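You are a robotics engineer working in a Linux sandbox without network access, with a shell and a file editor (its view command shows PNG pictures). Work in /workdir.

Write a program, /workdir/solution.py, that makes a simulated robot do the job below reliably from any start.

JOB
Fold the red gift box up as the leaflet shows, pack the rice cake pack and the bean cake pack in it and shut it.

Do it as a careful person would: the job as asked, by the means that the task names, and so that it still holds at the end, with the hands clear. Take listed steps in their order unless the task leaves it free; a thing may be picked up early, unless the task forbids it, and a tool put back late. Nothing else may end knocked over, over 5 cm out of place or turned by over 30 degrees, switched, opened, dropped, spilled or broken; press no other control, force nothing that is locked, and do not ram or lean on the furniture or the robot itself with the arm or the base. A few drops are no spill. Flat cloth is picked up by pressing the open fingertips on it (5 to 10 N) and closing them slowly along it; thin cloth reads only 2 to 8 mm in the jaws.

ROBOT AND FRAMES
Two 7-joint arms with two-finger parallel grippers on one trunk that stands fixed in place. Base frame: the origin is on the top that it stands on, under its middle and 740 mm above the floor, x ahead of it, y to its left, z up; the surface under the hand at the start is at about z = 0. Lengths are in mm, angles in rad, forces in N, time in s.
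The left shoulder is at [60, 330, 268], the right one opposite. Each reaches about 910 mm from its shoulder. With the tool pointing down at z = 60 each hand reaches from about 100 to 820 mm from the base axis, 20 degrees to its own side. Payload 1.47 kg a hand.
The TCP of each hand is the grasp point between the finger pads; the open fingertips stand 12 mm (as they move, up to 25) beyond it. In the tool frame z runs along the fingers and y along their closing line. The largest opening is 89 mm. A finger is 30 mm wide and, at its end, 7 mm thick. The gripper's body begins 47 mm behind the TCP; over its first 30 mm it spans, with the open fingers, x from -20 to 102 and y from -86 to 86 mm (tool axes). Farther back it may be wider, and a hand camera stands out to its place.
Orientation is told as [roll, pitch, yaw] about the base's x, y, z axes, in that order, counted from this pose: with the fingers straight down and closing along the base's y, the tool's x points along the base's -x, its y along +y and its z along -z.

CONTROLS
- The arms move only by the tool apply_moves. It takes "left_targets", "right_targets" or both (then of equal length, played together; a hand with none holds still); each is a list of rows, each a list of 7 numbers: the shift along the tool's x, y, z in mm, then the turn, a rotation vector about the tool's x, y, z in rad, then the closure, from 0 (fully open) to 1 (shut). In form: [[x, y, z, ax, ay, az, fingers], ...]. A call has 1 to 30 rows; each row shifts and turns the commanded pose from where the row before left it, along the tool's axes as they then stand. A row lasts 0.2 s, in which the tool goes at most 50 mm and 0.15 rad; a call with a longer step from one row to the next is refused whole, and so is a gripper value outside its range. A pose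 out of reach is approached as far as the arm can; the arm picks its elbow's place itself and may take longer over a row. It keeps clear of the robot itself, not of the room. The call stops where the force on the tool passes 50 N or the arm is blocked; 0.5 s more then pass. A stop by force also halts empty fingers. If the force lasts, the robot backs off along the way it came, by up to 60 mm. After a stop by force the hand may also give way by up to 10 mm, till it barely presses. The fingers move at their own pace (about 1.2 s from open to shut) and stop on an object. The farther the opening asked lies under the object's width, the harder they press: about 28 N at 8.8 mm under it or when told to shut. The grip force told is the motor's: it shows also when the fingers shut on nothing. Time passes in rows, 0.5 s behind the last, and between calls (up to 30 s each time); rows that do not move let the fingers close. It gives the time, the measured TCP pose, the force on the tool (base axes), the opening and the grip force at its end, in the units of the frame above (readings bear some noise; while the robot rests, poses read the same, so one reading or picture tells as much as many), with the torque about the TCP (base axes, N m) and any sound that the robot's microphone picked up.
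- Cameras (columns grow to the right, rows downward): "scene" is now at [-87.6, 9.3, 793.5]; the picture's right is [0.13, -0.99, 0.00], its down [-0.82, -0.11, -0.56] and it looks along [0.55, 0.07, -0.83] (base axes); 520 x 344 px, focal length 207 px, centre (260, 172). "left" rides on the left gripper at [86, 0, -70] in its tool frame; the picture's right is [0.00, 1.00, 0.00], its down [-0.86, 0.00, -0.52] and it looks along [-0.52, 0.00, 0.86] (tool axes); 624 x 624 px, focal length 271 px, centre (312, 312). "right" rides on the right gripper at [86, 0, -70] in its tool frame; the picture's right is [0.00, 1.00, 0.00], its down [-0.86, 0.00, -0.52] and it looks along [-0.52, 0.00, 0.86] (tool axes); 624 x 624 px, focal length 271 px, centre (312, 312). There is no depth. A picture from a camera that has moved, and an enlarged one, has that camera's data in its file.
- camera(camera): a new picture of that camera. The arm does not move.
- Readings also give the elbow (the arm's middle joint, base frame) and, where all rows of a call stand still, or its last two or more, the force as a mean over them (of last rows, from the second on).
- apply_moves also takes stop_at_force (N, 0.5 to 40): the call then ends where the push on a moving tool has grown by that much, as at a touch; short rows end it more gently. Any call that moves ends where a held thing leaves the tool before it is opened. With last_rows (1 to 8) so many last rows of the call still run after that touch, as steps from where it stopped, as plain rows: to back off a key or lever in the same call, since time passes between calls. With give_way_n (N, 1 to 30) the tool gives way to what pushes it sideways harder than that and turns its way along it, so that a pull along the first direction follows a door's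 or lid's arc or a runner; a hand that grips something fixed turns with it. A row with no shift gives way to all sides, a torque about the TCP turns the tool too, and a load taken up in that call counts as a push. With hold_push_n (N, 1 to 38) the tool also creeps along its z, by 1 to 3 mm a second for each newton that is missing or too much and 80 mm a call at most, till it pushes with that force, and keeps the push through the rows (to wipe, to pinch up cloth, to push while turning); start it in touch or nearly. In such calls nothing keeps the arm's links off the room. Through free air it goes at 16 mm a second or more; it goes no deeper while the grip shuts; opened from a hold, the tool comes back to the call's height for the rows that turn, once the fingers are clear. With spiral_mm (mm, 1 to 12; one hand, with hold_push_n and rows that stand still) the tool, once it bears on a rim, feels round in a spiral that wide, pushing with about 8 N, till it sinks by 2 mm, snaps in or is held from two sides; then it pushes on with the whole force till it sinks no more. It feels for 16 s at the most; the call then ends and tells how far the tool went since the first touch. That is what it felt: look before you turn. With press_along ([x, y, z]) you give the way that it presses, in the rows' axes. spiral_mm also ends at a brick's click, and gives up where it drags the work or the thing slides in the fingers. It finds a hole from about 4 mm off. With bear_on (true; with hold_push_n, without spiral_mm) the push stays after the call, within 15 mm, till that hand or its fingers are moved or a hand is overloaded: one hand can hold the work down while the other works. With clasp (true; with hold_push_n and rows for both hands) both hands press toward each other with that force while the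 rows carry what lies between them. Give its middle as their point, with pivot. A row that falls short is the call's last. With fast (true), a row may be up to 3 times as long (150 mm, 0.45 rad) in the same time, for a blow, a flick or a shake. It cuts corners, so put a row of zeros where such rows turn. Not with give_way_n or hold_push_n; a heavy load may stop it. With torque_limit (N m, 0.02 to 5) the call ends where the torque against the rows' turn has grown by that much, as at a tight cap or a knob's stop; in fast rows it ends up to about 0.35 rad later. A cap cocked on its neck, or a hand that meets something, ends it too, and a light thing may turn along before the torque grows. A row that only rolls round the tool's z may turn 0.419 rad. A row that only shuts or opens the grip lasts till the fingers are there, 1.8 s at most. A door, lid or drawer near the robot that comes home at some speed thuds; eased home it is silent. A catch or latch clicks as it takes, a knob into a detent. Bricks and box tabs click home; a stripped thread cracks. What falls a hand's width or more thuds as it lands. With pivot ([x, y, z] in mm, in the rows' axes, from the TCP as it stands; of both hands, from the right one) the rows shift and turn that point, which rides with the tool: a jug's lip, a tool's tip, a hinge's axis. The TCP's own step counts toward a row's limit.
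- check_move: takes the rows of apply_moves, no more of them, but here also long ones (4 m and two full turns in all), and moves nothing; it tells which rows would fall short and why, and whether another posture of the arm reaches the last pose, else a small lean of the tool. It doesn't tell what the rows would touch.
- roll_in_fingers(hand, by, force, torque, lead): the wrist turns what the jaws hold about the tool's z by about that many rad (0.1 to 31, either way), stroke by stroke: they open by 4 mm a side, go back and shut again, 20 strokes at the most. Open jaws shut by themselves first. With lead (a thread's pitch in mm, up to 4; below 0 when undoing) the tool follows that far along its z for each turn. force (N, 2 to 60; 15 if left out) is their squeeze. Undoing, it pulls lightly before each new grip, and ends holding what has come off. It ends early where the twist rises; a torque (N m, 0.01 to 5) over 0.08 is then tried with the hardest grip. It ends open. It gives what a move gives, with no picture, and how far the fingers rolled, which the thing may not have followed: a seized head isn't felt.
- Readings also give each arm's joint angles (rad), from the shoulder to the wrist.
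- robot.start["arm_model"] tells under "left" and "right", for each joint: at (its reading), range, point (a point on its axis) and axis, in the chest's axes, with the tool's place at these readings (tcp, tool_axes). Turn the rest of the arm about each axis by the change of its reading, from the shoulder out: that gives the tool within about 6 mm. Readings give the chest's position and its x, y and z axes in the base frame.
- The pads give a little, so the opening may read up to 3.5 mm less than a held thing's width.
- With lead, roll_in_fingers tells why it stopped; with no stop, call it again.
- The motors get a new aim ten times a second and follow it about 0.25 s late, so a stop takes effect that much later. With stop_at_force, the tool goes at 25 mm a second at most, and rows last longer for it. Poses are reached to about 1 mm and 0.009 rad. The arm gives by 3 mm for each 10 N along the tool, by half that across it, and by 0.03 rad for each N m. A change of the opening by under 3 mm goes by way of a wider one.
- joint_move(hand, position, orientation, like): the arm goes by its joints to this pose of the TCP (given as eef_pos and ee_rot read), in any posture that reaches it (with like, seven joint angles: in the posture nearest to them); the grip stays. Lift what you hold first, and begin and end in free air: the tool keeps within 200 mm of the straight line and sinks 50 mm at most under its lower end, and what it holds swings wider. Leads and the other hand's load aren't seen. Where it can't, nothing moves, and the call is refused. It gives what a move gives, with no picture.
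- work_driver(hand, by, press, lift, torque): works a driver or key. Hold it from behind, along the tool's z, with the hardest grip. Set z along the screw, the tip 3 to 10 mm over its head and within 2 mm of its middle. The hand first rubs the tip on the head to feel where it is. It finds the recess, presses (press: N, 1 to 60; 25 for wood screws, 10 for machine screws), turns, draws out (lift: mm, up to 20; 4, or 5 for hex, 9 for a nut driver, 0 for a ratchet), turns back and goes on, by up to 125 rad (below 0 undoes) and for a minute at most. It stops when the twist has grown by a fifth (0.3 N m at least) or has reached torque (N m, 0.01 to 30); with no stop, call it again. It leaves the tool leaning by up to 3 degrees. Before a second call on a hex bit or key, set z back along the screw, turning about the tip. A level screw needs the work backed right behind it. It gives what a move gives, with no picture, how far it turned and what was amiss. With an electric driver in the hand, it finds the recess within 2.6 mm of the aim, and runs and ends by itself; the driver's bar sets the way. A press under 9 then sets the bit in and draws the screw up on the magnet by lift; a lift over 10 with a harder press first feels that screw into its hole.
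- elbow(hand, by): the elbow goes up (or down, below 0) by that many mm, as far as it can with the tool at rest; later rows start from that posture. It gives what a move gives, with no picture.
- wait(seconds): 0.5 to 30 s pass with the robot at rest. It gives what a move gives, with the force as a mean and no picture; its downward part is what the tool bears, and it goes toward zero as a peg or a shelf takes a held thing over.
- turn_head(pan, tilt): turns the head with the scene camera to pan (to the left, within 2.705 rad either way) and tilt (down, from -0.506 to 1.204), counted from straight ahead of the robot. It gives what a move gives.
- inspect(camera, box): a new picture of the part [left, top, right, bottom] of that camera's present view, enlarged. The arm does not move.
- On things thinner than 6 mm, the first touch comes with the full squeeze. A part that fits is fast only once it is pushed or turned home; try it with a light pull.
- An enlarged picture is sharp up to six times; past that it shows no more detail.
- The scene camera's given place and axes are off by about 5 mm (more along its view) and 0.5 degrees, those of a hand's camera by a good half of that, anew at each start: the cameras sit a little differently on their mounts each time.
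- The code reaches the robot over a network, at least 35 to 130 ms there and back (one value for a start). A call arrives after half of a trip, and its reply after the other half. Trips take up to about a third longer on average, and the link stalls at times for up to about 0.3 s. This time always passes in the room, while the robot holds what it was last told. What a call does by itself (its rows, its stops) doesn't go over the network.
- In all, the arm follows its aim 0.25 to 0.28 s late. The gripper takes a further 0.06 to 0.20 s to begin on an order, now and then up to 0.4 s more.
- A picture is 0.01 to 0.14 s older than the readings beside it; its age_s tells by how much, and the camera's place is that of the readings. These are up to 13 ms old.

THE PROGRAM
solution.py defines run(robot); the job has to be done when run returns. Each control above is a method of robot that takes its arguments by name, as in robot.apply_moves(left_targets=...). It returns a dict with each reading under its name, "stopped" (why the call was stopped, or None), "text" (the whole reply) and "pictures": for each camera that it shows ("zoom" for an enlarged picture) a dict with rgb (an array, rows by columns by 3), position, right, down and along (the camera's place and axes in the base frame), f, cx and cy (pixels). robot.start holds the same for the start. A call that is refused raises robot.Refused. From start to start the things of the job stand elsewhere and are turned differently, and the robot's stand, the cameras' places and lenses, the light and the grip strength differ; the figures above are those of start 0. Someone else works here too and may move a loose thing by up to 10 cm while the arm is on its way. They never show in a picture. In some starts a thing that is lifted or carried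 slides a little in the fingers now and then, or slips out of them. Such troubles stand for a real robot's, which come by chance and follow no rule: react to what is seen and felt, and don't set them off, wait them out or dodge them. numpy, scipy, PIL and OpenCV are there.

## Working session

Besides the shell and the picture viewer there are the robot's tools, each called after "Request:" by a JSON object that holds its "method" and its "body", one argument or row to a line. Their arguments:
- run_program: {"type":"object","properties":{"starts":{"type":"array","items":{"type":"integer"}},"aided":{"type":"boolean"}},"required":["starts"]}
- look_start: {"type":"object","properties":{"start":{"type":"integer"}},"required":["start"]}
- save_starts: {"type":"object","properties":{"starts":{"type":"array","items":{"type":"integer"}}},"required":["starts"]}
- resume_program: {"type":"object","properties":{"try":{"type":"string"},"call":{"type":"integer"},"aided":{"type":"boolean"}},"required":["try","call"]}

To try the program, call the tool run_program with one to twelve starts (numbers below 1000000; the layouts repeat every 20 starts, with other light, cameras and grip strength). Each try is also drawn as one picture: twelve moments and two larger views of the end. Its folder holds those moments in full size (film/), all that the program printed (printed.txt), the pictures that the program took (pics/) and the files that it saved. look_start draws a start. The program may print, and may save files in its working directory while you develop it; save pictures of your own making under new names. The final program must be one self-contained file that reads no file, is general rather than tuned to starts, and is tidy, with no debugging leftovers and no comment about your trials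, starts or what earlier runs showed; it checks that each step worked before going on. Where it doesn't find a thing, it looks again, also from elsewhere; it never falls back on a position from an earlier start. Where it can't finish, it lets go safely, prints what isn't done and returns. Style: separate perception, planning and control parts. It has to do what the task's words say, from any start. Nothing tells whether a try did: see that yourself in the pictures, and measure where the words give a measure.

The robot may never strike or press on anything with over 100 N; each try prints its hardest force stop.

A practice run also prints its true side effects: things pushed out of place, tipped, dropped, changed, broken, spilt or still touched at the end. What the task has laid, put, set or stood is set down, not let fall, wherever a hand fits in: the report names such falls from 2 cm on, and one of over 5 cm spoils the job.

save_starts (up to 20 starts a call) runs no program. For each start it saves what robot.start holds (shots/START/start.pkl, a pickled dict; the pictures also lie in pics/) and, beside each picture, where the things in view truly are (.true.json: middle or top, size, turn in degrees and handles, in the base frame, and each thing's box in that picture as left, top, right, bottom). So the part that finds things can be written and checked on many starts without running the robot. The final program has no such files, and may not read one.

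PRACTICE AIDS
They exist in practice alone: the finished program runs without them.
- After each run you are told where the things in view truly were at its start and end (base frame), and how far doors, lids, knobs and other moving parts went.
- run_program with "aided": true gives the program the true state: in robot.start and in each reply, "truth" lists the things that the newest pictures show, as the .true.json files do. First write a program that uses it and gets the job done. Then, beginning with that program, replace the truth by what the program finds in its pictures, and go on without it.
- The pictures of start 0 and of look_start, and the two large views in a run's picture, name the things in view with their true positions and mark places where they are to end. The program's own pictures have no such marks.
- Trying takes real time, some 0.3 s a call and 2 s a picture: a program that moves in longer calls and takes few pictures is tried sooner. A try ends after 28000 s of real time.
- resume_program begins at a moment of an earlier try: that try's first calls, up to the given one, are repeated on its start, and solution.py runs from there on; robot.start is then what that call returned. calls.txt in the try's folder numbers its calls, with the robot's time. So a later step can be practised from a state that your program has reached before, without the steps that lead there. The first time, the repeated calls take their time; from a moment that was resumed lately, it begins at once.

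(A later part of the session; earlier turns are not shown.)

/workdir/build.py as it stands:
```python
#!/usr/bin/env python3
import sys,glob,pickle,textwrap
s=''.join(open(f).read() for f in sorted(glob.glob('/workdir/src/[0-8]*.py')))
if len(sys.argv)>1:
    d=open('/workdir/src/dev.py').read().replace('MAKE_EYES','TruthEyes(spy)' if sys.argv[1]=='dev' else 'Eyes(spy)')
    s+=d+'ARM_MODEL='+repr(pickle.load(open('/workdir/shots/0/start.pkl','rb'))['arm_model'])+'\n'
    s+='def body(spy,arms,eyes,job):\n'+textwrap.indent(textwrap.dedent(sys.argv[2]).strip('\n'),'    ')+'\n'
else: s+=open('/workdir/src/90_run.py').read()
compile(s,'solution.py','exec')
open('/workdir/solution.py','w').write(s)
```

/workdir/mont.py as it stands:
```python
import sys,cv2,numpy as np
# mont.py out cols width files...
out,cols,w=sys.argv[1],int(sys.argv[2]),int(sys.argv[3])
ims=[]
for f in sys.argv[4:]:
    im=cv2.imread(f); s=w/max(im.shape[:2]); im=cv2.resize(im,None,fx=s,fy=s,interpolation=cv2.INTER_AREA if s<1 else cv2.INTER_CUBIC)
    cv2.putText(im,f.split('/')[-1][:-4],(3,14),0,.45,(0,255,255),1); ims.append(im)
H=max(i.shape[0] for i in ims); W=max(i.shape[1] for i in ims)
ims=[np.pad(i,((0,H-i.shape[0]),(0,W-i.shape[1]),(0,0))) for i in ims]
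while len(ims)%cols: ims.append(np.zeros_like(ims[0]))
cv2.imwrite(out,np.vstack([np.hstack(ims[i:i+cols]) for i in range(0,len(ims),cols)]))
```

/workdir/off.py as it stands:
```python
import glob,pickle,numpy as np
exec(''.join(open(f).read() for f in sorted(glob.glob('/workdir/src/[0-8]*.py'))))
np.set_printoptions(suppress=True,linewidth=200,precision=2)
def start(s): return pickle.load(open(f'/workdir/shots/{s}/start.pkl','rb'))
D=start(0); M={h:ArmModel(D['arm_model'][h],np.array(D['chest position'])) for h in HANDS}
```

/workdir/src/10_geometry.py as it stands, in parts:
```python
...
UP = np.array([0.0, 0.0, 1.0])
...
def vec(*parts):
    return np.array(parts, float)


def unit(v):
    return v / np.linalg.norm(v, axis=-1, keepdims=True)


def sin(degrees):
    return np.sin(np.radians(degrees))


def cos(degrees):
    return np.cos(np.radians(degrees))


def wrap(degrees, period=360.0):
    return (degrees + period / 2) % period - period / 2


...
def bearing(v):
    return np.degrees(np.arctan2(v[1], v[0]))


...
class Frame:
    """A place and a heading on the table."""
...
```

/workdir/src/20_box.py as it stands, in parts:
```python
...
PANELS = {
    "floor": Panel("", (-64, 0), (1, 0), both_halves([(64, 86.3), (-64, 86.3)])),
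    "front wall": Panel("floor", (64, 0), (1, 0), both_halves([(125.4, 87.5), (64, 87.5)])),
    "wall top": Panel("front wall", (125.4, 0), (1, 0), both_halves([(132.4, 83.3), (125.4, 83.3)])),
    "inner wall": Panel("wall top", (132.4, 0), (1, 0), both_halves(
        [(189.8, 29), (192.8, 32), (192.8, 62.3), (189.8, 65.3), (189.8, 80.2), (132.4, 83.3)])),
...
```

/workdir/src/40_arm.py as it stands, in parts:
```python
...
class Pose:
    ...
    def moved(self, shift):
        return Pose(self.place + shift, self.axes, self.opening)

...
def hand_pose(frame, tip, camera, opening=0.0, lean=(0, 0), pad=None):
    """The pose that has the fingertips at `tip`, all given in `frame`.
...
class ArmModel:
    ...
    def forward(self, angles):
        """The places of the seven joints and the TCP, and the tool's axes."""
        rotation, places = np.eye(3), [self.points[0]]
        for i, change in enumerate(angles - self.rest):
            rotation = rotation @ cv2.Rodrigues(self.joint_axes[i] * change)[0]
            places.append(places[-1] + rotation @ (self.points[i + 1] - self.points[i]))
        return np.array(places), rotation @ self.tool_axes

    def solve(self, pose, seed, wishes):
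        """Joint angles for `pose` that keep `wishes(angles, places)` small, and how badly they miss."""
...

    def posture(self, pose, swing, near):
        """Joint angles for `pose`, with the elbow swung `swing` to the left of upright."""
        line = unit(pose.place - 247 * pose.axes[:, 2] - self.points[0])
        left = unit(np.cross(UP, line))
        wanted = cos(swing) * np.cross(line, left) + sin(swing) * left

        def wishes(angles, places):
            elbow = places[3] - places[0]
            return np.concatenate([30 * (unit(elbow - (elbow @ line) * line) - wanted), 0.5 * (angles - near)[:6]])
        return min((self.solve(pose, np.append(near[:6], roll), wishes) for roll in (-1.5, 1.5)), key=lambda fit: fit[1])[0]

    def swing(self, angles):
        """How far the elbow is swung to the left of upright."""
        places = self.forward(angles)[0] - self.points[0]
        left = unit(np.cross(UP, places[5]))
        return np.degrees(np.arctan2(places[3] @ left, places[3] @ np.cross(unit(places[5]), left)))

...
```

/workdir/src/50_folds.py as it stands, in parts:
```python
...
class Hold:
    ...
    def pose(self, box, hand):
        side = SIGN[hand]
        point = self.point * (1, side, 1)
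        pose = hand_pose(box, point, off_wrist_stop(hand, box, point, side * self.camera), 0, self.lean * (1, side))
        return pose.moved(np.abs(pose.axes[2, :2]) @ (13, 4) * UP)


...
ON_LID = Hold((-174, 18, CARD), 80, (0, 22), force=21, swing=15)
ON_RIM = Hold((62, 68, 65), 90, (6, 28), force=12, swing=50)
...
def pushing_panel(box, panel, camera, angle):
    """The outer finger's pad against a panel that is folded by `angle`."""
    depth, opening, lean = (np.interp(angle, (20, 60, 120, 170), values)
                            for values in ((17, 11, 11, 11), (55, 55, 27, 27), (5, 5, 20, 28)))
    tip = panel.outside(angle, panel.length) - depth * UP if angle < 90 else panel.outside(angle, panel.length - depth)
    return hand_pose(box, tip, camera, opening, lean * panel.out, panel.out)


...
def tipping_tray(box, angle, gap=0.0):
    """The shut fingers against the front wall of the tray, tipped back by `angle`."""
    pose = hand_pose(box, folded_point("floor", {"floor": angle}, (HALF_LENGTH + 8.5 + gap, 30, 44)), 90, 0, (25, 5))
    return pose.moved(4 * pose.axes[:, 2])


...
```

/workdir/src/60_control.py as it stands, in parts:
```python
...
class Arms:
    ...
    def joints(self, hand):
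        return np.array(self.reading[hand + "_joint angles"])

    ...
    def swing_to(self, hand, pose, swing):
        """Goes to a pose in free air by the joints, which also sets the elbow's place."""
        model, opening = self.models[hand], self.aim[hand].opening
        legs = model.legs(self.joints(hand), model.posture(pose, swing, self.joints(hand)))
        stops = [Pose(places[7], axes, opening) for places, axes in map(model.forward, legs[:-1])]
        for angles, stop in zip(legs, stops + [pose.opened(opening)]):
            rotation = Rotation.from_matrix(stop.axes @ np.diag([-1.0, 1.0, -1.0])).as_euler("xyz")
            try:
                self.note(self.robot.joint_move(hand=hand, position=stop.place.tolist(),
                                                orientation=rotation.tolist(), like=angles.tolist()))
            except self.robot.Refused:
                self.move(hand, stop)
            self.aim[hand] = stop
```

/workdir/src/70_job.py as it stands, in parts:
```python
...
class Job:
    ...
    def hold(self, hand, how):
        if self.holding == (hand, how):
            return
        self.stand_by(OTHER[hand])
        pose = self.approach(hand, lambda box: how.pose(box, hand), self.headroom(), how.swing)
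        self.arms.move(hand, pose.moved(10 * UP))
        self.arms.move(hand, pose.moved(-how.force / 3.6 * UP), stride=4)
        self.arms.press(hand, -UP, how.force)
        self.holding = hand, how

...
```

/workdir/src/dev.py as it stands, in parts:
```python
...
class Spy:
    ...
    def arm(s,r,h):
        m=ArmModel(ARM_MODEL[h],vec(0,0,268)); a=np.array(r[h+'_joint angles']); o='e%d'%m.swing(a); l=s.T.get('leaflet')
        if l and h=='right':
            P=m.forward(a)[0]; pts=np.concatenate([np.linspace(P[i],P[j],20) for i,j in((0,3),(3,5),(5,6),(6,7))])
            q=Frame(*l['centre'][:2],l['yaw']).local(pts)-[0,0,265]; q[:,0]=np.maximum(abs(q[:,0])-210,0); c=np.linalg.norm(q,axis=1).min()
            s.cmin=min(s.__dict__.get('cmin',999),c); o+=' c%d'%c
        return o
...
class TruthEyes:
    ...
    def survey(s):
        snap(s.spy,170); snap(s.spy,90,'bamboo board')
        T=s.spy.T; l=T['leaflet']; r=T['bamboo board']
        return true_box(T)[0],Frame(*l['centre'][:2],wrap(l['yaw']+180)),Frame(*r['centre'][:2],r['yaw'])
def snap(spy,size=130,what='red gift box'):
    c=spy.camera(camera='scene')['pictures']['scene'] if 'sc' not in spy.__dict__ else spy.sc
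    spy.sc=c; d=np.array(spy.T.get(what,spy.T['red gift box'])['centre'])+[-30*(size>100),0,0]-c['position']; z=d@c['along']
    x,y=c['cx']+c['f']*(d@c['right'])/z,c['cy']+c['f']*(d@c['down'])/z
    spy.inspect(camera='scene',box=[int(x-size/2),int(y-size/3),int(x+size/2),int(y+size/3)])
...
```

View /workdir/runs/041_start14/film.png

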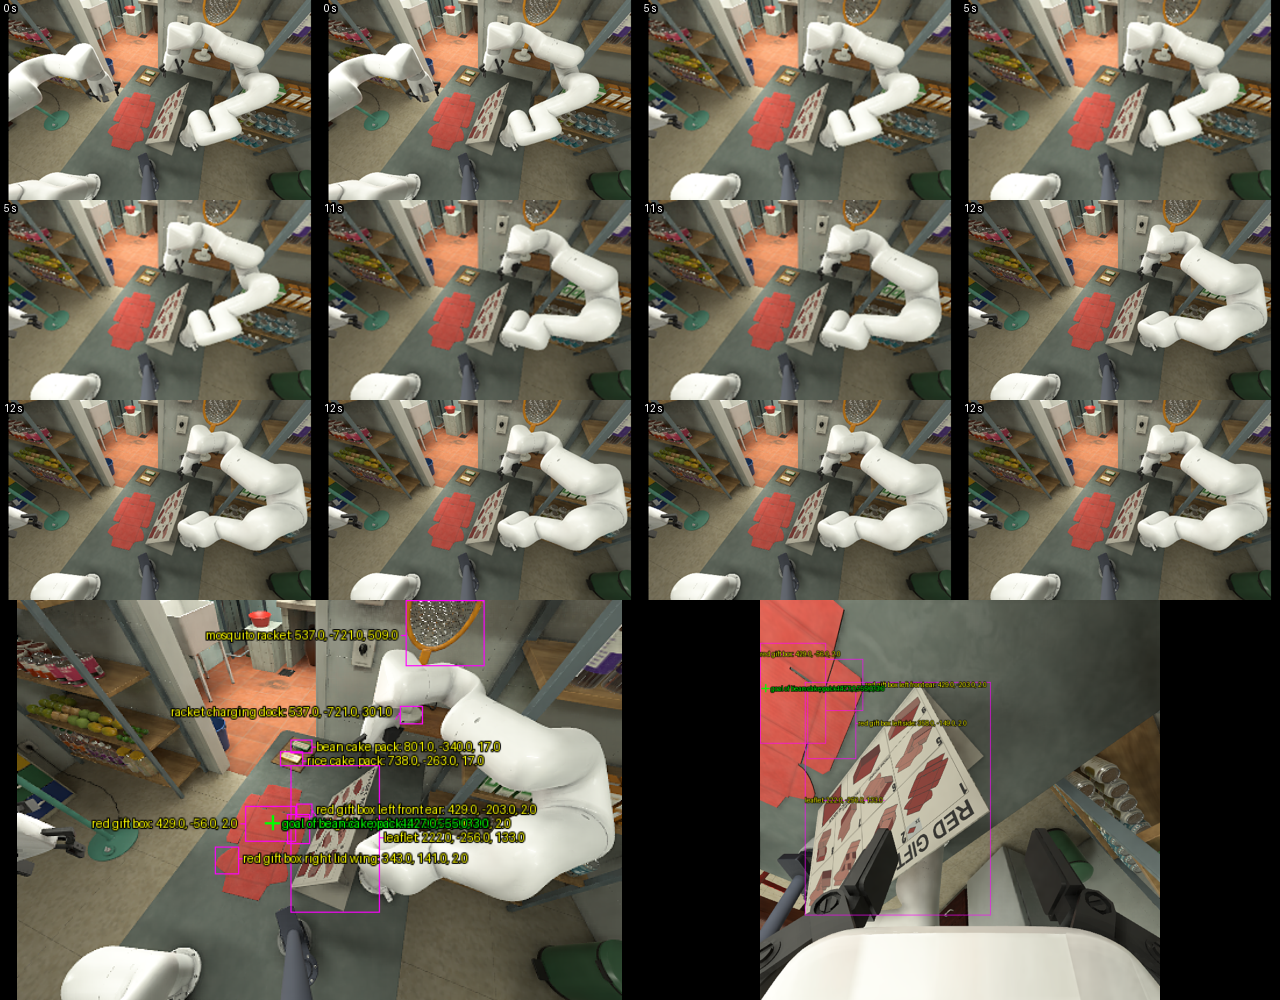

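```bash
cd /workdir && cat >> off.py <<'E'
def pics(run):
    out=[]
    with open(glob.glob(f'/workdir/runs/{run}')[0]+'/pics.pkl','rb') as f:
        while True:
            try: d=pickle.load(f)
            except EOFError: return out
            d['pic']['rgb']=cv2.imdecode(d['pic']['rgb'],1); out.append(d)
def mont(ims,cols,w,out='v/m.png'):
    ims=[cv2.resize(i,None,fx=w/i.shape[1],fy=w/i.shape[1],interpolation=cv2.INTER_AREA if w<i.shape[1] else cv2.INTER_CUBIC) for i in ims]
    rows=[ims[i:i+cols] for i in range(0,len(ims),cols)]
    rows=[np.hstack([np.pad(i,((0,max(j.shape[0] for j in r)-i.shape[0]),(0,0),(0,0))) for i in r]) for r in rows]
    cv2.imwrite(out,np.vstack([np.pad(r,((0,0),(0,cols*w-r.shape[1]),(0,0))) for r in rows])[:,:,::-1])
E
python - <<'E'
from off import *
for r in ['041_start9','041_start0']:
    P=pics(r)
    for p in P:
        if p['cam']=='left': 
            a=np.array(p['reading']['left_joint angles']); print(p['n'],p['stack'][3:5],a,'%d'%M['left'].swing(a),np.array(p['reading']['right_joint angles']))
E
ls runs/041_start9/film | tail -3; python mont.py v/m.png 2 640 $(ls runs/041_start9/film/* | tail -2) $(ls runs/041_start0/film/* | tail -2)
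```

```text
15 ['body'] [ 1.68 -0.69 -1.11  2.46 -0.67  1.15  2.42] 39 [ 0.09 -0.7  -0.29  2.35 -0.18  1.48 -0.11]
17 ['body'] [ 1.49 -0.84 -0.77  2.7  -0.6   1.18  2.32] 39 [ 0.09 -0.7  -0.29  2.35 -0.18  1.49 -0.11]
19 ['body'] [ 1.45 -0.71 -0.86  2.61 -0.58  1.12 -0.46] 35 [ 0.09 -0.7  -0.29  2.35 -0.18  1.48 -0.11]
32 ['approach', 'hold'] [ 0.82 -0.84 -0.62  2.61 -0.47  1.31  0.61] 36 [ 1.96  0.25 -1.    2.13  0.45  0.8   1.88]
42 ['approach', 'crease'] [ 0.8  -0.93 -0.67  2.88 -0.51  1.09  0.69] 37 [ 1.73  0.53 -0.72  2.15  0.86  0.58  1.58]
57 ['crease', 'fold_sides'] [ 0.72 -0.99 -0.92  2.96 -0.54  0.93  0.51] 46 [ 1.73  0.53 -0.72  2.15  0.86  0.58  1.58]
65 ['approach', 'take_side'] [ 1.04 -0.85 -0.72  2.81 -0.59  1.12  0.91] 36 [ 1.86 -0.01 -1.02  2.06 -0.01  1.09  0.74]
73 ['slide_box', 'fold_sides'] [ 1.06 -0.66 -0.92  2.63 -0.6   1.03  0.68] 33 [ 1.86 -0.01 -1.02  2.06 -0.01  1.09  0.74]
79 ['approach', 'hold'] [ 0.64 -0.45 -0.53  2.67 -0.07  0.83  1.59] 14 [ 0.8   0.27 -0.    1.71  0.    1.16  0.7 ]
86 ['approach', 'crease'] [ 0.85 -0.   -0.68  2.75  0.45  0.38  1.16] 0 [0.83 0.28 0.04 1.94 0.06 0.87 0.74]
103 ['crease', 'fold_sides'] [ 0.85 -0.   -0.68  2.75  0.45  0.38  1.15] 0 [0.67 0.26 0.17 2.12 0.34 0.59 0.48]
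108 ['approach', 'fold_ear'] [ 0.85  0.   -0.68  2.75  0.46  0.38  1.15] 0 [0.67 0.57 0.04 1.65 0.21 0.82 0.48]
116 ['fold_ear', 'fold_ears'] [ 0.85  0.   -0.68  2.75  0.46  0.38  1.14] 0 [0.73 0.57 0.05 1.64 0.18 0.81 0.57]
121 ['approach', 'fold_ear'] [ 0.85  0.   -0.68  2.75  0.46  0.37  1.14] 0 [0.87 0.08 0.15 2.38 0.22 0.52 0.76]
129 ['fold_ear', 'fold_ears'] [ 0.85  0.   -0.68  2.75  0.46  0.37  1.14] 0 [0.89 0.2  0.14 2.2  0.17 0.57 0.8 ]
137 ['approach', 'hold'] [ 0.98 -0.62 -0.92  2.38 -0.52  1.22  0.44] 34 [ 1.37  0.44 -0.51  1.77  0.43  0.89  1.88]
148 ['approach', 'fold_ear'] [ 1.63 -0.58 -1.7   2.3  -0.5   0.83  0.35] 33 [ 1.28  0.64 -0.38  1.84  0.59  0.63  1.75]
156 ['fold_ear', 'fold_ears'] [ 1.56 -0.53 -1.57  2.4  -0.48  0.78  0.42] 31 [ 1.28  0.64 -0.38  1.84  0.59  0.62  1.75]
161 ['approach', 'fold_ear'] [ 0.82 -0.67 -1.01  2.76 -0.34  1.16  0.3 ] 34 [ 1.28  0.64 -0.38  1.84  0.59  0.62  1.75]
170 ['fold_ear', 'fold_ears'] [ 0.76 -0.77 -0.85  2.89 -0.41  0.95  0.44] 34 [ 1.28  0.65 -0.38  1.83  0.58  0.62  1.75]
179 ['approach', 'take_side'] [ 0.99 -0.62 -0.92  2.38 -0.52  1.22  0.45] 34 [ 0.9   0.34  0.07  1.83 -0.03  0.98 -2.25]
188 ['approach', 'roll_front_wall'] [ 0.24  0.26 -0.01  1.96  0.03  1.01  1.87] 0 [ 0.92  0.5   0.04  1.92 -0.03  0.72 -2.25]
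237 ['roll_front_wall', 'all'] [ 0.2  -0.15 -0.06  2.44 -0.02  0.85  1.82] 0 [ 0.76  0.47  0.1   1.66  0.07  0.93 -2.42]
244 ['approach', 'take_side'] [ 1.1  -0.66 -0.96  2.62 -0.62  1.04  0.68] 33 [0.8  0.28 0.   1.7  0.   1.16 0.71]
252 ['slide_box', 'raise_back_wall'] [ 1.49 -0.29 -1.39  2.32 -0.36  0.92  0.43] 17 [0.8  0.28 0.   1.7  0.   1.16 0.71]
260 ['approach', 'hold'] [ 1.53 -0.51 -1.43  2.06 -0.54  1.22  0.42] 32 [ 1.71  0.3  -0.7   2.06  0.72  0.64  1.83]
272 ['approach', 'raise_back_wall'] [ 2.91 -0.67 -2.73  1.44 -0.07  1.48  1.83] 14 [ 1.54  0.56 -0.47  2.05  1.13  0.46  1.48]
284 ['raise_back_wall', 'all'] [ 2.56  0.03 -2.65  2.08  0.02  1.08 -0.02] 0 [ 1.54  0.56 -0.47  2.05  1.13  0.46  1.48]
289 ['approach', 'crease'] [ 2.62  1.03 -2.66  2.86  0.52  1.31 -0.33] -35 [ 1.54  0.56 -0.47  2.05  1.13  0.46  1.48]
304 ['crease', 'fold_wings'] [ 2.15  0.96 -2.43  2.94  0.9   1.37 -0.84] -39 [ 1.54  0.56 -0.46  2.05  1.13  0.46  1.48]
312 ['approach', 'hold'] [ 2.88  0.79 -2.81  2.83  0.69  1.15  1.15] -17 [ 0.69  0.57  0.01  1.26 -0.01  1.31  0.61]
13 ['body'] [ 1.54 -0.72 -0.94  2.57 -0.62  1.13  2.44] 37 [ 0.09 -0.7  -0.29  2.35 -0.18  1.48 -0.11]
15 ['body'] [ 1.43 -0.91 -0.63  2.79 -0.52  1.2   2.35] 37 [ 0.09 -0.7  -0.29  2.35 -0.18  1.48 -0.11]
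17 ['body'] [ 1.41 -0.82 -0.75  2.71 -0.58  1.17 -0.4 ] 37 [ 0.09 -0.7  -0.29  2.35 -0.18  1.48 -0.11]
31 ['approach', 'hold'] [ 0.74 -0.98 -0.52  2.7  -0.44  1.37  0.6 ] 39 [ 2.31  0.22 -1.26  2.22  0.45  0.76  1.97]
40 ['approach', 'crease'] [ 0.72 -1.11 -0.58  2.97 -0.47  1.2   0.68] 41 [ 1.93  0.52 -0.83  2.23  0.94  0.57  1.62]
54 ['crease', 'fold_sides'] [ 0.58 -1.18 -0.84  3.07 -0.53  1.06  0.49] 52 [ 1.93  0.52 -0.83  2.23  0.94  0.57  1.62]
62 ['approach', 'take_side'] [ 1.04 -1.05 -0.66  2.91 -0.6   1.23  0.98] 43 [ 0.95 -0.1  -0.04  2.17 -0.01  1.07  0.83]
70 ['slide_box', 'fold_sides'] [ 1.03 -0.89 -0.8   2.79 -0.65  1.15  0.87] 41 [ 0.95 -0.1  -0.04  2.17 -0.01  1.07  0.83]
76 ['approach', 'hold'] [ 0.54 -0.69 -0.35  2.85 -0.07  0.89  1.74] 15 [ 0.91  0.09 -0.06  1.94  0.    1.1   0.73]
83 ['approach', 'crease'] [ 0.76 -0.21 -0.54  2.98  0.17  0.29  1.5 ] 6 [ 0.94  0.12 -0.01  2.15  0.09  0.81  0.75]
97 ['crease', 'fold_sides'] [ 0.77 -0.21 -0.55  2.97  0.18  0.29  1.49] 6 [0.74 0.1  0.16 2.32 0.4  0.54 0.44]
102 ['approach', 'fold_ear'] [ 0.77 -0.21 -0.55  2.97  0.18  0.28  1.49] 6 [0.69 0.41 0.07 1.91 0.22 0.72 0.47]
110 ['fold_ear', 'fold_ears'] [ 0.77 -0.21 -0.55  2.97  0.19  0.28  1.48] 6 [0.75 0.4  0.08 1.9  0.19 0.71 0.57]
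115 ['approach', 'fold_ear'] [ 0.77 -0.2  -0.55  2.97  0.19  0.28  1.48] 6 [ 1.05 -0.07  0.07  2.56  0.25  0.49  0.79]
123 ['fold_ear', 'fold_ears'] [ 0.78 -0.2  -0.55  2.97  0.19  0.28  1.48] 6 [ 1.13  0.06 -0.02  2.39  0.23  0.52  0.79]
132 ['approach', 'hold'] [ 0.77 -0.8  -0.66  2.57 -0.48  1.29  0.55] 36 [ 1.7   0.31 -0.75  2.    0.45  0.82  1.87]
140 ['approach', 'fold_ear'] [ 1.26 -0.56 -1.36  2.56 -0.5   0.77  0.42] 32 [ 1.53  0.55 -0.54  2.04  0.72  0.58  1.66]
148 ['fold_ear', 'fold_ears'] [ 1.2  -0.56 -1.22  2.64 -0.49  0.74  0.53] 31 [ 1.53  0.55 -0.54  2.05  0.73  0.58  1.66]
153 ['approach', 'fold_ear'] [ 0.54 -0.91 -0.74  2.99 -0.3   1.24  0.38] 36 [ 1.53  0.55 -0.54  2.05  0.73  0.58  1.66]
161 ['fold_ear', 'fold_ears'] [ 0.89 -1.34 -0.99  3.05 -0.75  1.29  0.88] 66 [ 1.56  0.56 -0.57  2.04  0.75  0.59  1.65]
171 ['approach', 'take_side'] [ 0.78 -0.81 -0.67  2.57 -0.49  1.29  0.54] 36 [ 1.06  0.18 -0.02  2.05  0.01  0.9  -2.23]
180 ['approach', 'roll_front_wall'] [ 0.32  0.09 -0.03  2.18  0.04  0.95  1.96] 0 [ 1.03  0.36  0.01  2.13  0.    0.65 -2.22]
228 ['roll_front_wall', 'all'] [ 0.22 -0.37  0.01  2.64 -0.    0.87  1.92] 0 [ 0.87  0.31  0.04  1.89  0.12  0.84 -2.43]
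235 ['approach', 'take_side'] [ 0.94 -0.83 -0.73  2.8  -0.59  1.11  0.81] 36 [ 0.88  0.11 -0.03  1.92  0.    1.11  0.73]
243 ['slide_box', 'raise_back_wall'] [ 1.43 -0.22 -1.27  2.34 -0.28  0.89  0.31] 13 [ 0.88  0.11 -0.03  1.92  0.    1.11  0.73]
251 ['approach', 'hold'] [ 1.61 -0.51 -1.44  2.05 -0.54  1.22  0.36] 33 [ 1.9   0.27 -0.83  2.15  0.7   0.56  2.  ]
262 ['approach', 'raise_back_wall'] [ 2.93 -0.69 -2.63  1.45 -0.14  1.49  1.83] 18 [ 1.66  0.54 -0.53  2.12  1.2   0.4   1.57]
274 ['raise_back_wall', 'all'] [ 1.62 -0.55 -1.43  2.05 -0.57  1.23  0.39] 35 [ 1.66  0.54 -0.53  2.12  1.2   0.4   1.58]
279 ['approach', 'crease'] [ 0.64 -1.07 -0.54  2.87 -0.41  1.27  0.44] 40 [ 1.66  0.54 -0.53  2.12  1.2   0.4   1.58]
293 ['crease', 'fold_wings'] [ 0.5  -1.05 -0.91  2.97 -0.47  1.07  0.15] 49 [ 1.66  0.54 -0.53  2.12  1.2   0.39  1.58]
301 ['approach', 'hold'] [ 0.43 -0.8  -0.3   2.87  0.2   0.99  1.47] 15 [ 0.68  0.38  0.01  1.55 -0.    1.2   0.72]
09_252s.png
10_311s.png
11_375s.png
```

View /workdir/v/m.png

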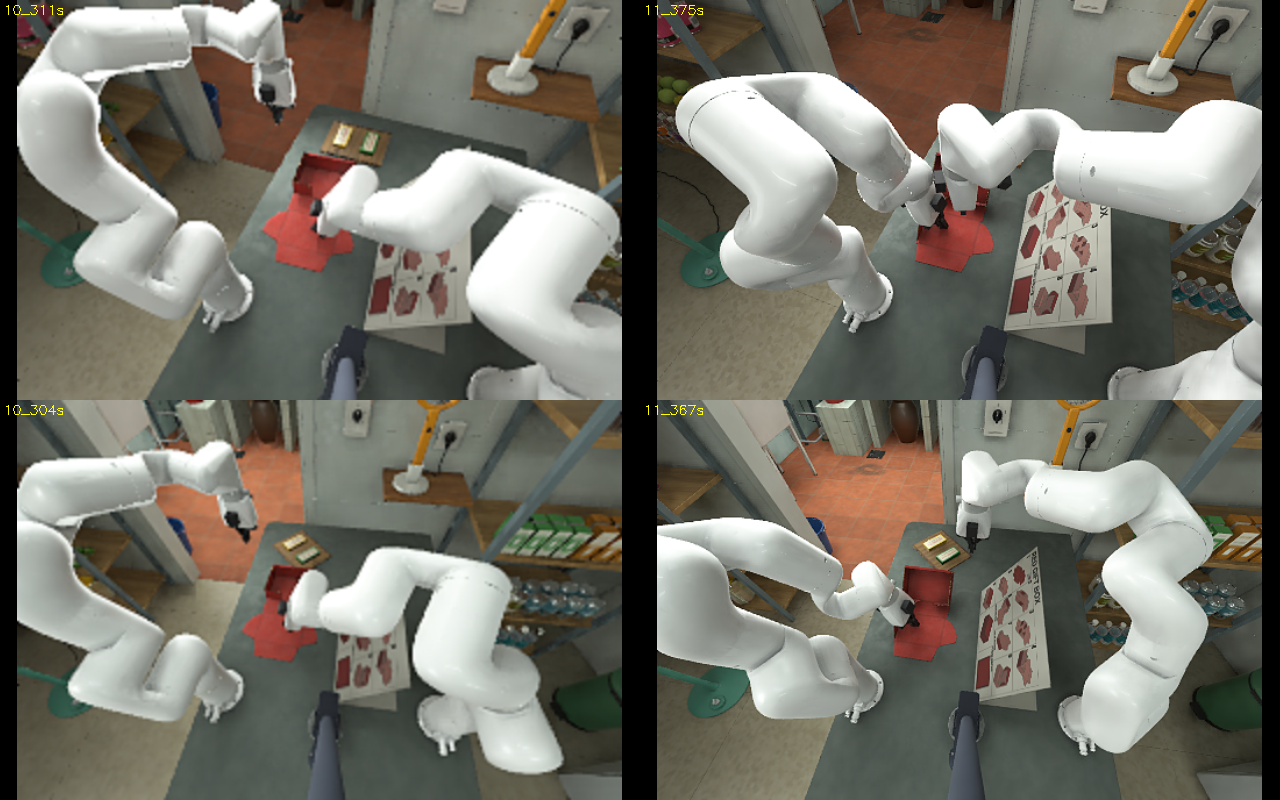

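```bash
cd /workdir && cat > ed.py <<'E'
def sub(f,a,b,n=1):
    import glob
    f=glob.glob('/workdir/src/'+f+'*')[0]; s=open(f).read()
    assert s.count(a)>=1,('missing',f,a); assert n!=1 or s.count(a)==1,('many',f,a)
    open(f,'w').write(s.replace(a,b))
def cut(f,a,b,new):
    import glob
    f=glob.glob('/workdir/src/'+f+'*')[0]; s=open(f).read(); i=s.index(a); j=s.index(b,i+1) if b else len(s)
    open(f,'w').write(s[:i]+new+s[j:])
E
python - <<'E'
from ed import *
cut('40','    def posture(','    def swing(','''    def posture(self, pose, swing):
        """Joint angles for `pose` with the elbow swung about `swing` to the left, and little twist in the arm."""
        line = unit(pose.place - 247 * pose.axes[:, 2] - self.points[0])
        left = unit(np.cross(UP, line))
        wanted = cos(swing) * np.cross(line, left) + sin(swing) * left

        def wishes(angles, places):
            elbow = places[3] - places[0]
            return np.append(30 * (unit(elbow - (elbow @ line) * line) - wanted), (8 * angles[2], 2 * angles[4]))
        upright = vec(0, 0, 0, 2.2, 0, 1.0, 0)
        upright[0] = np.radians(wrap(bearing(line) - bearing(self.forward(upright)[0][5] - self.points[0])))
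        return min((self.solve(pose, np.append(upright[:6], roll), wishes) for roll in (-1.5, 1.5)), key=lambda fit: fit[1])[0]

''')
sub('60','model.posture(pose, swing, self.joints(hand))','model.posture(pose, swing)')
sub('70','pose.moved(-how.force / 3.6 * UP), stride=4)','pose.moved(-3 * UP), stride=4)')
sub('dev',"r=T['bamboo board']","r=T.get('bamboo board') or dict(centre=(np.array(T['rice cake pack']['centre'])+T['bean cake pack']['centre'])/2,yaw=T['rice cake pack']['yaw']); T['bamboo board']=r; snap(s.spy,90,'bamboo board')")
sub('dev',"snap(s.spy,170); snap(s.spy,90,'bamboo board')","snap(s.spy,170)")
E
python - <<'E'
from off import *
B=Frame(490,218,5)
for h,p,sw in [('left',tipping_tray(B,0,10).moved(60*UP),0),('left',hand_pose(B,(40,150,200),0),35),('left',ON_LID.pose(B,'left'),15),('left',ON_LID.pose(B,'left'),50),('left',ON_RIM.pose(Frame(402,210,5),'left'),50),('left',pushing_panel(B,PANELS['left wing'],0,20),35),('right',ON_LID.pose(B,'right'),15),('right',pushing_panel(B,PANELS['flap'],-90,20),0),('right',pushing_panel(B,PANELS['flap'],-90,100),0)]:
    a=M[h].posture(p,sw); P=M[h].forward(a)[0]; print(h,sw,a,'%d'%M[h].swing(a),(P[7]-p.place).round(1),P[3].round(),P[5].round())
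E
./build.py dev "
arms.aim['left'].opening=27; arms.aim['right'].opening=0
job.leaflet,job.board=Frame(313,-99,5),Frame(705,173,180); spy.T['leaflet']=dict(centre=[313,-99],yaw=5); spy.T['bamboo board']=dict(centre=[705,173,6],yaw=0)
job.look()
job.hold('left', ON_LID)
job.crease('right', 'flap', -90, 100, 0.5)
job.crease('right', 'right wing', 0, 163, 4)
job.lay_tray()
job.pack('rice', CARD)
job.pack('bean', CARD + PACK[2])
job.shut()
"
```

```text
left 0 [0.07 0.63 0.   1.45 0.15 1.49 1.68] 0 [0. 0. 0.] [274. 315. 474.] [611. 291. 376.]
left 35 [ 0.24 -0.04 -0.33  2.09 -0.01  1.08  0.01] 0 [-0.6  0.1  0.2] [102. 337. 563.] [440. 365. 471.]
left 15 [ 0.79 -0.24 -0.56  2.99  0.81  0.33  0.95] 7 [-0.4  0.1  0.6] [ 62. 368. 563.] [240. 286. 272.]
left 50 [ 1.31 -0.81 -1.64  2.94 -1.1   0.49  2.24] 46 [-0.2  0.1  0.9] [ 55. 551. 468.] [251. 370. 239.]
left 50 [-1.58  0.84  1.46  2.39 -0.47  0.84  1.9 ] 47 [ 0.2  0.  -0.3] [110. 552. 460.] [400. 429. 305.]
left 35 [ 0.84 -0.6  -1.17  3.06 -0.97  0.58  0.71] 31 [-0.3 -0.   0.8] [ -4. 474. 521.] [217. 372. 268.]
right 15 [ 1.35  0.52 -0.26  2.06  0.96  0.39  1.58] 7 [-0.   0.1 -0. ] [ 115. -148.  497.] [254.  64. 254.]
right 0 [ 1.3   0.51 -0.02  2.   -0.12  0.61  2.87] 0 [-0.  0.  0.] [ 111. -149.  498.] [189. 106. 269.]
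right 0 [ 1.35  0.44 -0.1   1.98 -0.33  0.65  3.  ] 2 [0.1 0.  0. ] [ 103. -164.  511.] [198. 105. 307.]
```

Request:
{"method": "resume_program", "body": {
  "try": "041_start9",
  "call": 302,
  "aided": true
}}

```text
start 9: the program ran to its end; ended at 379 s after 20 calls; force stops 0; side effects: gift lid is still touched; picture: runs/042_start9/film.png
truly, at the start (base frame, mm): red gift box middle [316.0, 162.0, 2.0], turned 96.0 degrees; rice cake pack middle [705.0, 223.0, 17.0], turned 180.0 degrees; red gift box inside top [314.0, 162.0, 3.0], turned 96.0 degrees; bean cake pack middle [705.0, 123.0, 17.0], turned 180.0 degrees; leaflet middle [313.0, -99.0, 133.0], turned -175.0 degrees; red gift box left front ear middle [418.0, 55.0, 2.0], turned to -0.0 degrees (shut 90.0, open 0.0); red gift box left side middle [329.0, 45.0, 2.0], turned to -0.0 degrees (shut 90.0, open 0.0); red gift box right front ear middle [393.0, 288.0, 2.0], turned to -0.0 degrees (shut 90.0, open 0.0); red gift box wall top middle [444.0, 176.0, 2.0], turned to -0.0 degrees (shut 90.0, open 0.0); red gift box front wall middle [410.0, 172.0, 2.0], turned to -0.0 degrees (shut 90.0, open 0.0); red gift box inner wall middle [477.0, 180.0, 2.0], turned to -0.0 degrees (shut 90.0, open 0.0); red gift box left back ear middle [239.0, 36.0, 2.0], turned to 0.0 degrees (shut 90.0, open 0.0); red gift box right side middle [303.0, 278.0, 2.0], turned to -0.0 degrees (shut 90.0, open 0.0); red gift box back wall middle [222.0, 152.0, 2.0], turned to -0.0 degrees (shut 90.0, open 0.0); red gift box right back ear middle [214.0, 268.0, 2.0], turned to 0.0 degrees (shut 90.0, open 0.0); bamboo board middle [705.0, 173.0, 6.0], turned 180.0 degrees
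truly, at the end (base frame, mm): red gift box middle [476.0, 217.0, 43.0], turned 95.0 degrees; rice cake pack middle [705.0, 223.0, 17.0], turned 180.0 degrees; red gift box inside top [474.0, 217.0, 43.0], turned 95.0 degrees; bean cake pack middle [705.0, 123.0, 17.0], turned 180.0 degrees; red gift box lid middle [308.0, 202.0, 1.0], turned to 0.1 degrees (shut 90.0, open 0.0); red gift box right lid wing middle [298.0, 282.0, 23.0], turned to 94.7 degrees (shut 90.0, open 0.0); red gift box back wall middle [397.0, 210.0, 2.0], turned to 39.8 degrees (shut 90.0, open 0.0); red gift box right back ear middle [405.0, 268.0, 27.0], turned to 89.8 degrees (shut 90.0, open 0.0); red gift box lid flap middle [223.0, 194.0, 2.0], turned to 0.1 degrees (shut 90.0, open 0.0); red gift box left back ear middle [414.0, 153.0, 27.0], turned to 87.0 degrees (shut 90.0, open 0.0); red gift box left lid wing middle [314.0, 98.0, 2.0], turned to 0.3 degrees (shut 90.0, open 0.0); red gift box right side middle [449.0, 302.0, 66.0], turned to 89.7 degrees (shut 90.0, open 0.0); red gift box left side middle [465.0, 128.0, 66.0], turned to 88.7 degrees (shut 90.0, open 0.0); red gift box wall top middle [484.0, 218.0, 129.0], turned to 78.5 degrees (shut 90.0, open 0.0); red gift box inner wall middle [500.0, 219.0, 104.0], turned to 100.7 degrees (shut 90.0, open 0.0); red gift box front wall middle [506.0, 220.0, 107.0], turned to 89.7 degrees (shut 90.0, open 0.0)
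truly, parts that move: red gift box left front ear turns from 90 (shut) to 0 (open) degrees: -0 at the start, -4.7 to 156.1 on the way, 89.6 at the end; red gift box left side turns from 90 (shut) to 0 (open) degrees: -0 at the start, -0 to 137.1 on the way, 88.7 at the end; red gift box right front ear turns from 90 (shut) to 0 (open) degrees: -0 at the start, -5 to 158.9 on the way, 89.6 at the end; red gift box wall top turns from 90 (shut) to 0 (open) degrees: -0 at the start, -0 to 80.6 on the way, 78.5 at the end; red gift box front wall turns from 90 (shut) to 0 (open) degrees: -0 at the start, -0 to 90.4 on the way, 89.7 at the end; red gift box inner wall turns from 90 (shut) to 0 (open) degrees: -0 at the start, -0 to 123 on the way, 100.7 at the end; red gift box left back ear turns from 90 (shut) to 0 (open) degrees: 0 at the start, -4.7 to 157.8 on the way, 87 at the end; red gift box right side turns from 90 (shut) to 0 (open) degrees: -0 at the start, -0 to 137.3 on the way, 89.7 at the end
FAILED a move was cut short: out of reach
19 {'lid': 0, 'wR': 0, 'bw': 40, 'beR': 87, 'fl': 0, 'wL': 95, 'beL': 90, 'sR': 89, 'sL': 90, 'wt': 78, 'iw': 101, 'feR': 90, 'fw': 90, 'box': '476,217,43,y5,t40', 'rice': '705,223,17,y180,t0', 'bean': '705,123,17,y180,t0'}
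```

```bash
cd /workdir && ./lg | grep -vE "camera|inspect"; grep -vE "camera|inspect" runs/034_start9/log.txt | head -24;  sed -n '/^def body/,$p' runs/034_start9/solution.py
```

```text
/workdir/runs/042_start9
5 361 rise R 318,173,208 w0 F0,1,0 o0 e7 c202 
6 364 hover R 544,72,225 w0 F0,0,0 o0 e0 c154 
7 364 rise L 280,324,183 w27 F0,0,0 o0 e-41 
8 366 hover L 289,300,183 w27 F0,1,0 o0 e-50 
9 369 hover L 293,288,183 w27 F0,0,0 o0 e31 
10 370 hover L 297,277,183 w27 F-1,0,0 o0 e31 
11 371 hover L 315,230,182 w27 F0,0,1 o0 e12 
12 373 hover L 315,230,182 w0 F0,0,0 o0 e12 
16 374 hold L 315,230,41 w0 F-1,-1,-1 o0 e7 
17 376 hold L 315,230,30 w0 F-7,2,19 o0 e6 
18 376 press L 315,230,30 w0 F-8,4,25 o0 e6 
REFUSED joint_move it found no way there; nothing moved [225.12149759204266, 183.00513706642235, 181.16841034685734]
19 380 hover R 264,170,187 w0 F0,0,1 o24 e0 c200  right hand out of reach, approached as far as the arm can: row 11 (row 11: the arm would meet the other arm; short by 14.0 mm and 0.07 rad)
FAILED a move was cut short: out of reach
1 325 hover L 369,214,153 w0 F0,0,-1 o0 wR=100 wL=100 beL=88 beR=87 sR=89 sL=90 wt=80 iw=99 box=492,218,2,y5,t0
2 326 hold_down L 369,212,40 w0 F1,0,-1 o0 
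3 327 hold_down L 369,212,29 w0 F-4,2,13 o0 
4 328 press L 369,212,29 w0 F-6,3,21 o0 
5 332 hover R 225,195,107 w27 F0,0,0 o20 
6 333 hover R 225,195,107 w55 F0,0,0 o19 
7 334 prise_up R 215,194,34 w55 F0,0,0 o20 
8 336 prise_up R 222,195,25 w55 F-1,1,3 o20 
9 336 press R 223,195,25 w55 F-3,0,3 o19 
10 337 press R 224,195,24 w56 F-3,-1,2 o19 box=493,218,2,y5,t0
11 338 press R 225,195,25 w56 F-5,-1,2 o17 box=494,218,2,y5,t0
12 339 press R 225,195,24 w56 F-5,0,2 o18 
13 339 press R 227,194,24 w56 F-7,-1,0 o16 box=495,218,2,y5,t0
14 340 press R 227,195,24 w56 F-8,-1,2 o17 
15 343 prise_up R 249,197,66 w55 F-3,1,1 o13 fl=48 box=499,218,2,y5,t0
16 345 fold_up R 222,194,26 w55 F0,-1,0 o13 fl=19
17 347 fold_up R 270,199,72 w37 F-3,1,0 o13 fl=94
18 348 fold_up R 270,199,72 w37 F-2,2,1 o14 
19 350 fold_up R 196,191,81 w50 F0,0,0 o14 lid=1 fl=48
20 352 rise R 196,192,223 w50 F-1,1,0 o12 
21 355 hover R 549,72,223 w50 F0,0,0 o13 box=498,218,2,y5,t0
22 357 rise L 369,214,152 w0 F0,0,0 o0 lid=0 box=496,218,2,y5,t0
23 358 hover L 489,304,152 w0 F1,0,0 o0 
24 360 hover L 489,304,152 w60 F0,1,0 o1 
def body(spy,arms,eyes,job):
    arms.aim['left'].opening=0; arms.aim['right'].opening=27
    job.fold_flap(100,.5); job.stand_by('right'); job.rise('left'); job.box=eyes.find_box()
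    job.carry(Frame(400,210,5))
    job.hold_lid('right'); job.box=eyes.find_box(); job.tip_tray(); job.rise('right',200); job.stand_by('right'); job.lay_tray(); job.rise('left'); job.box=eyes.find_box()
    job.shut(); snap(spy)
    arms.wait(3); job.rise('right',170); arms.wait(2); job.rise('left'); arms.wait(5); snap(spy)
```

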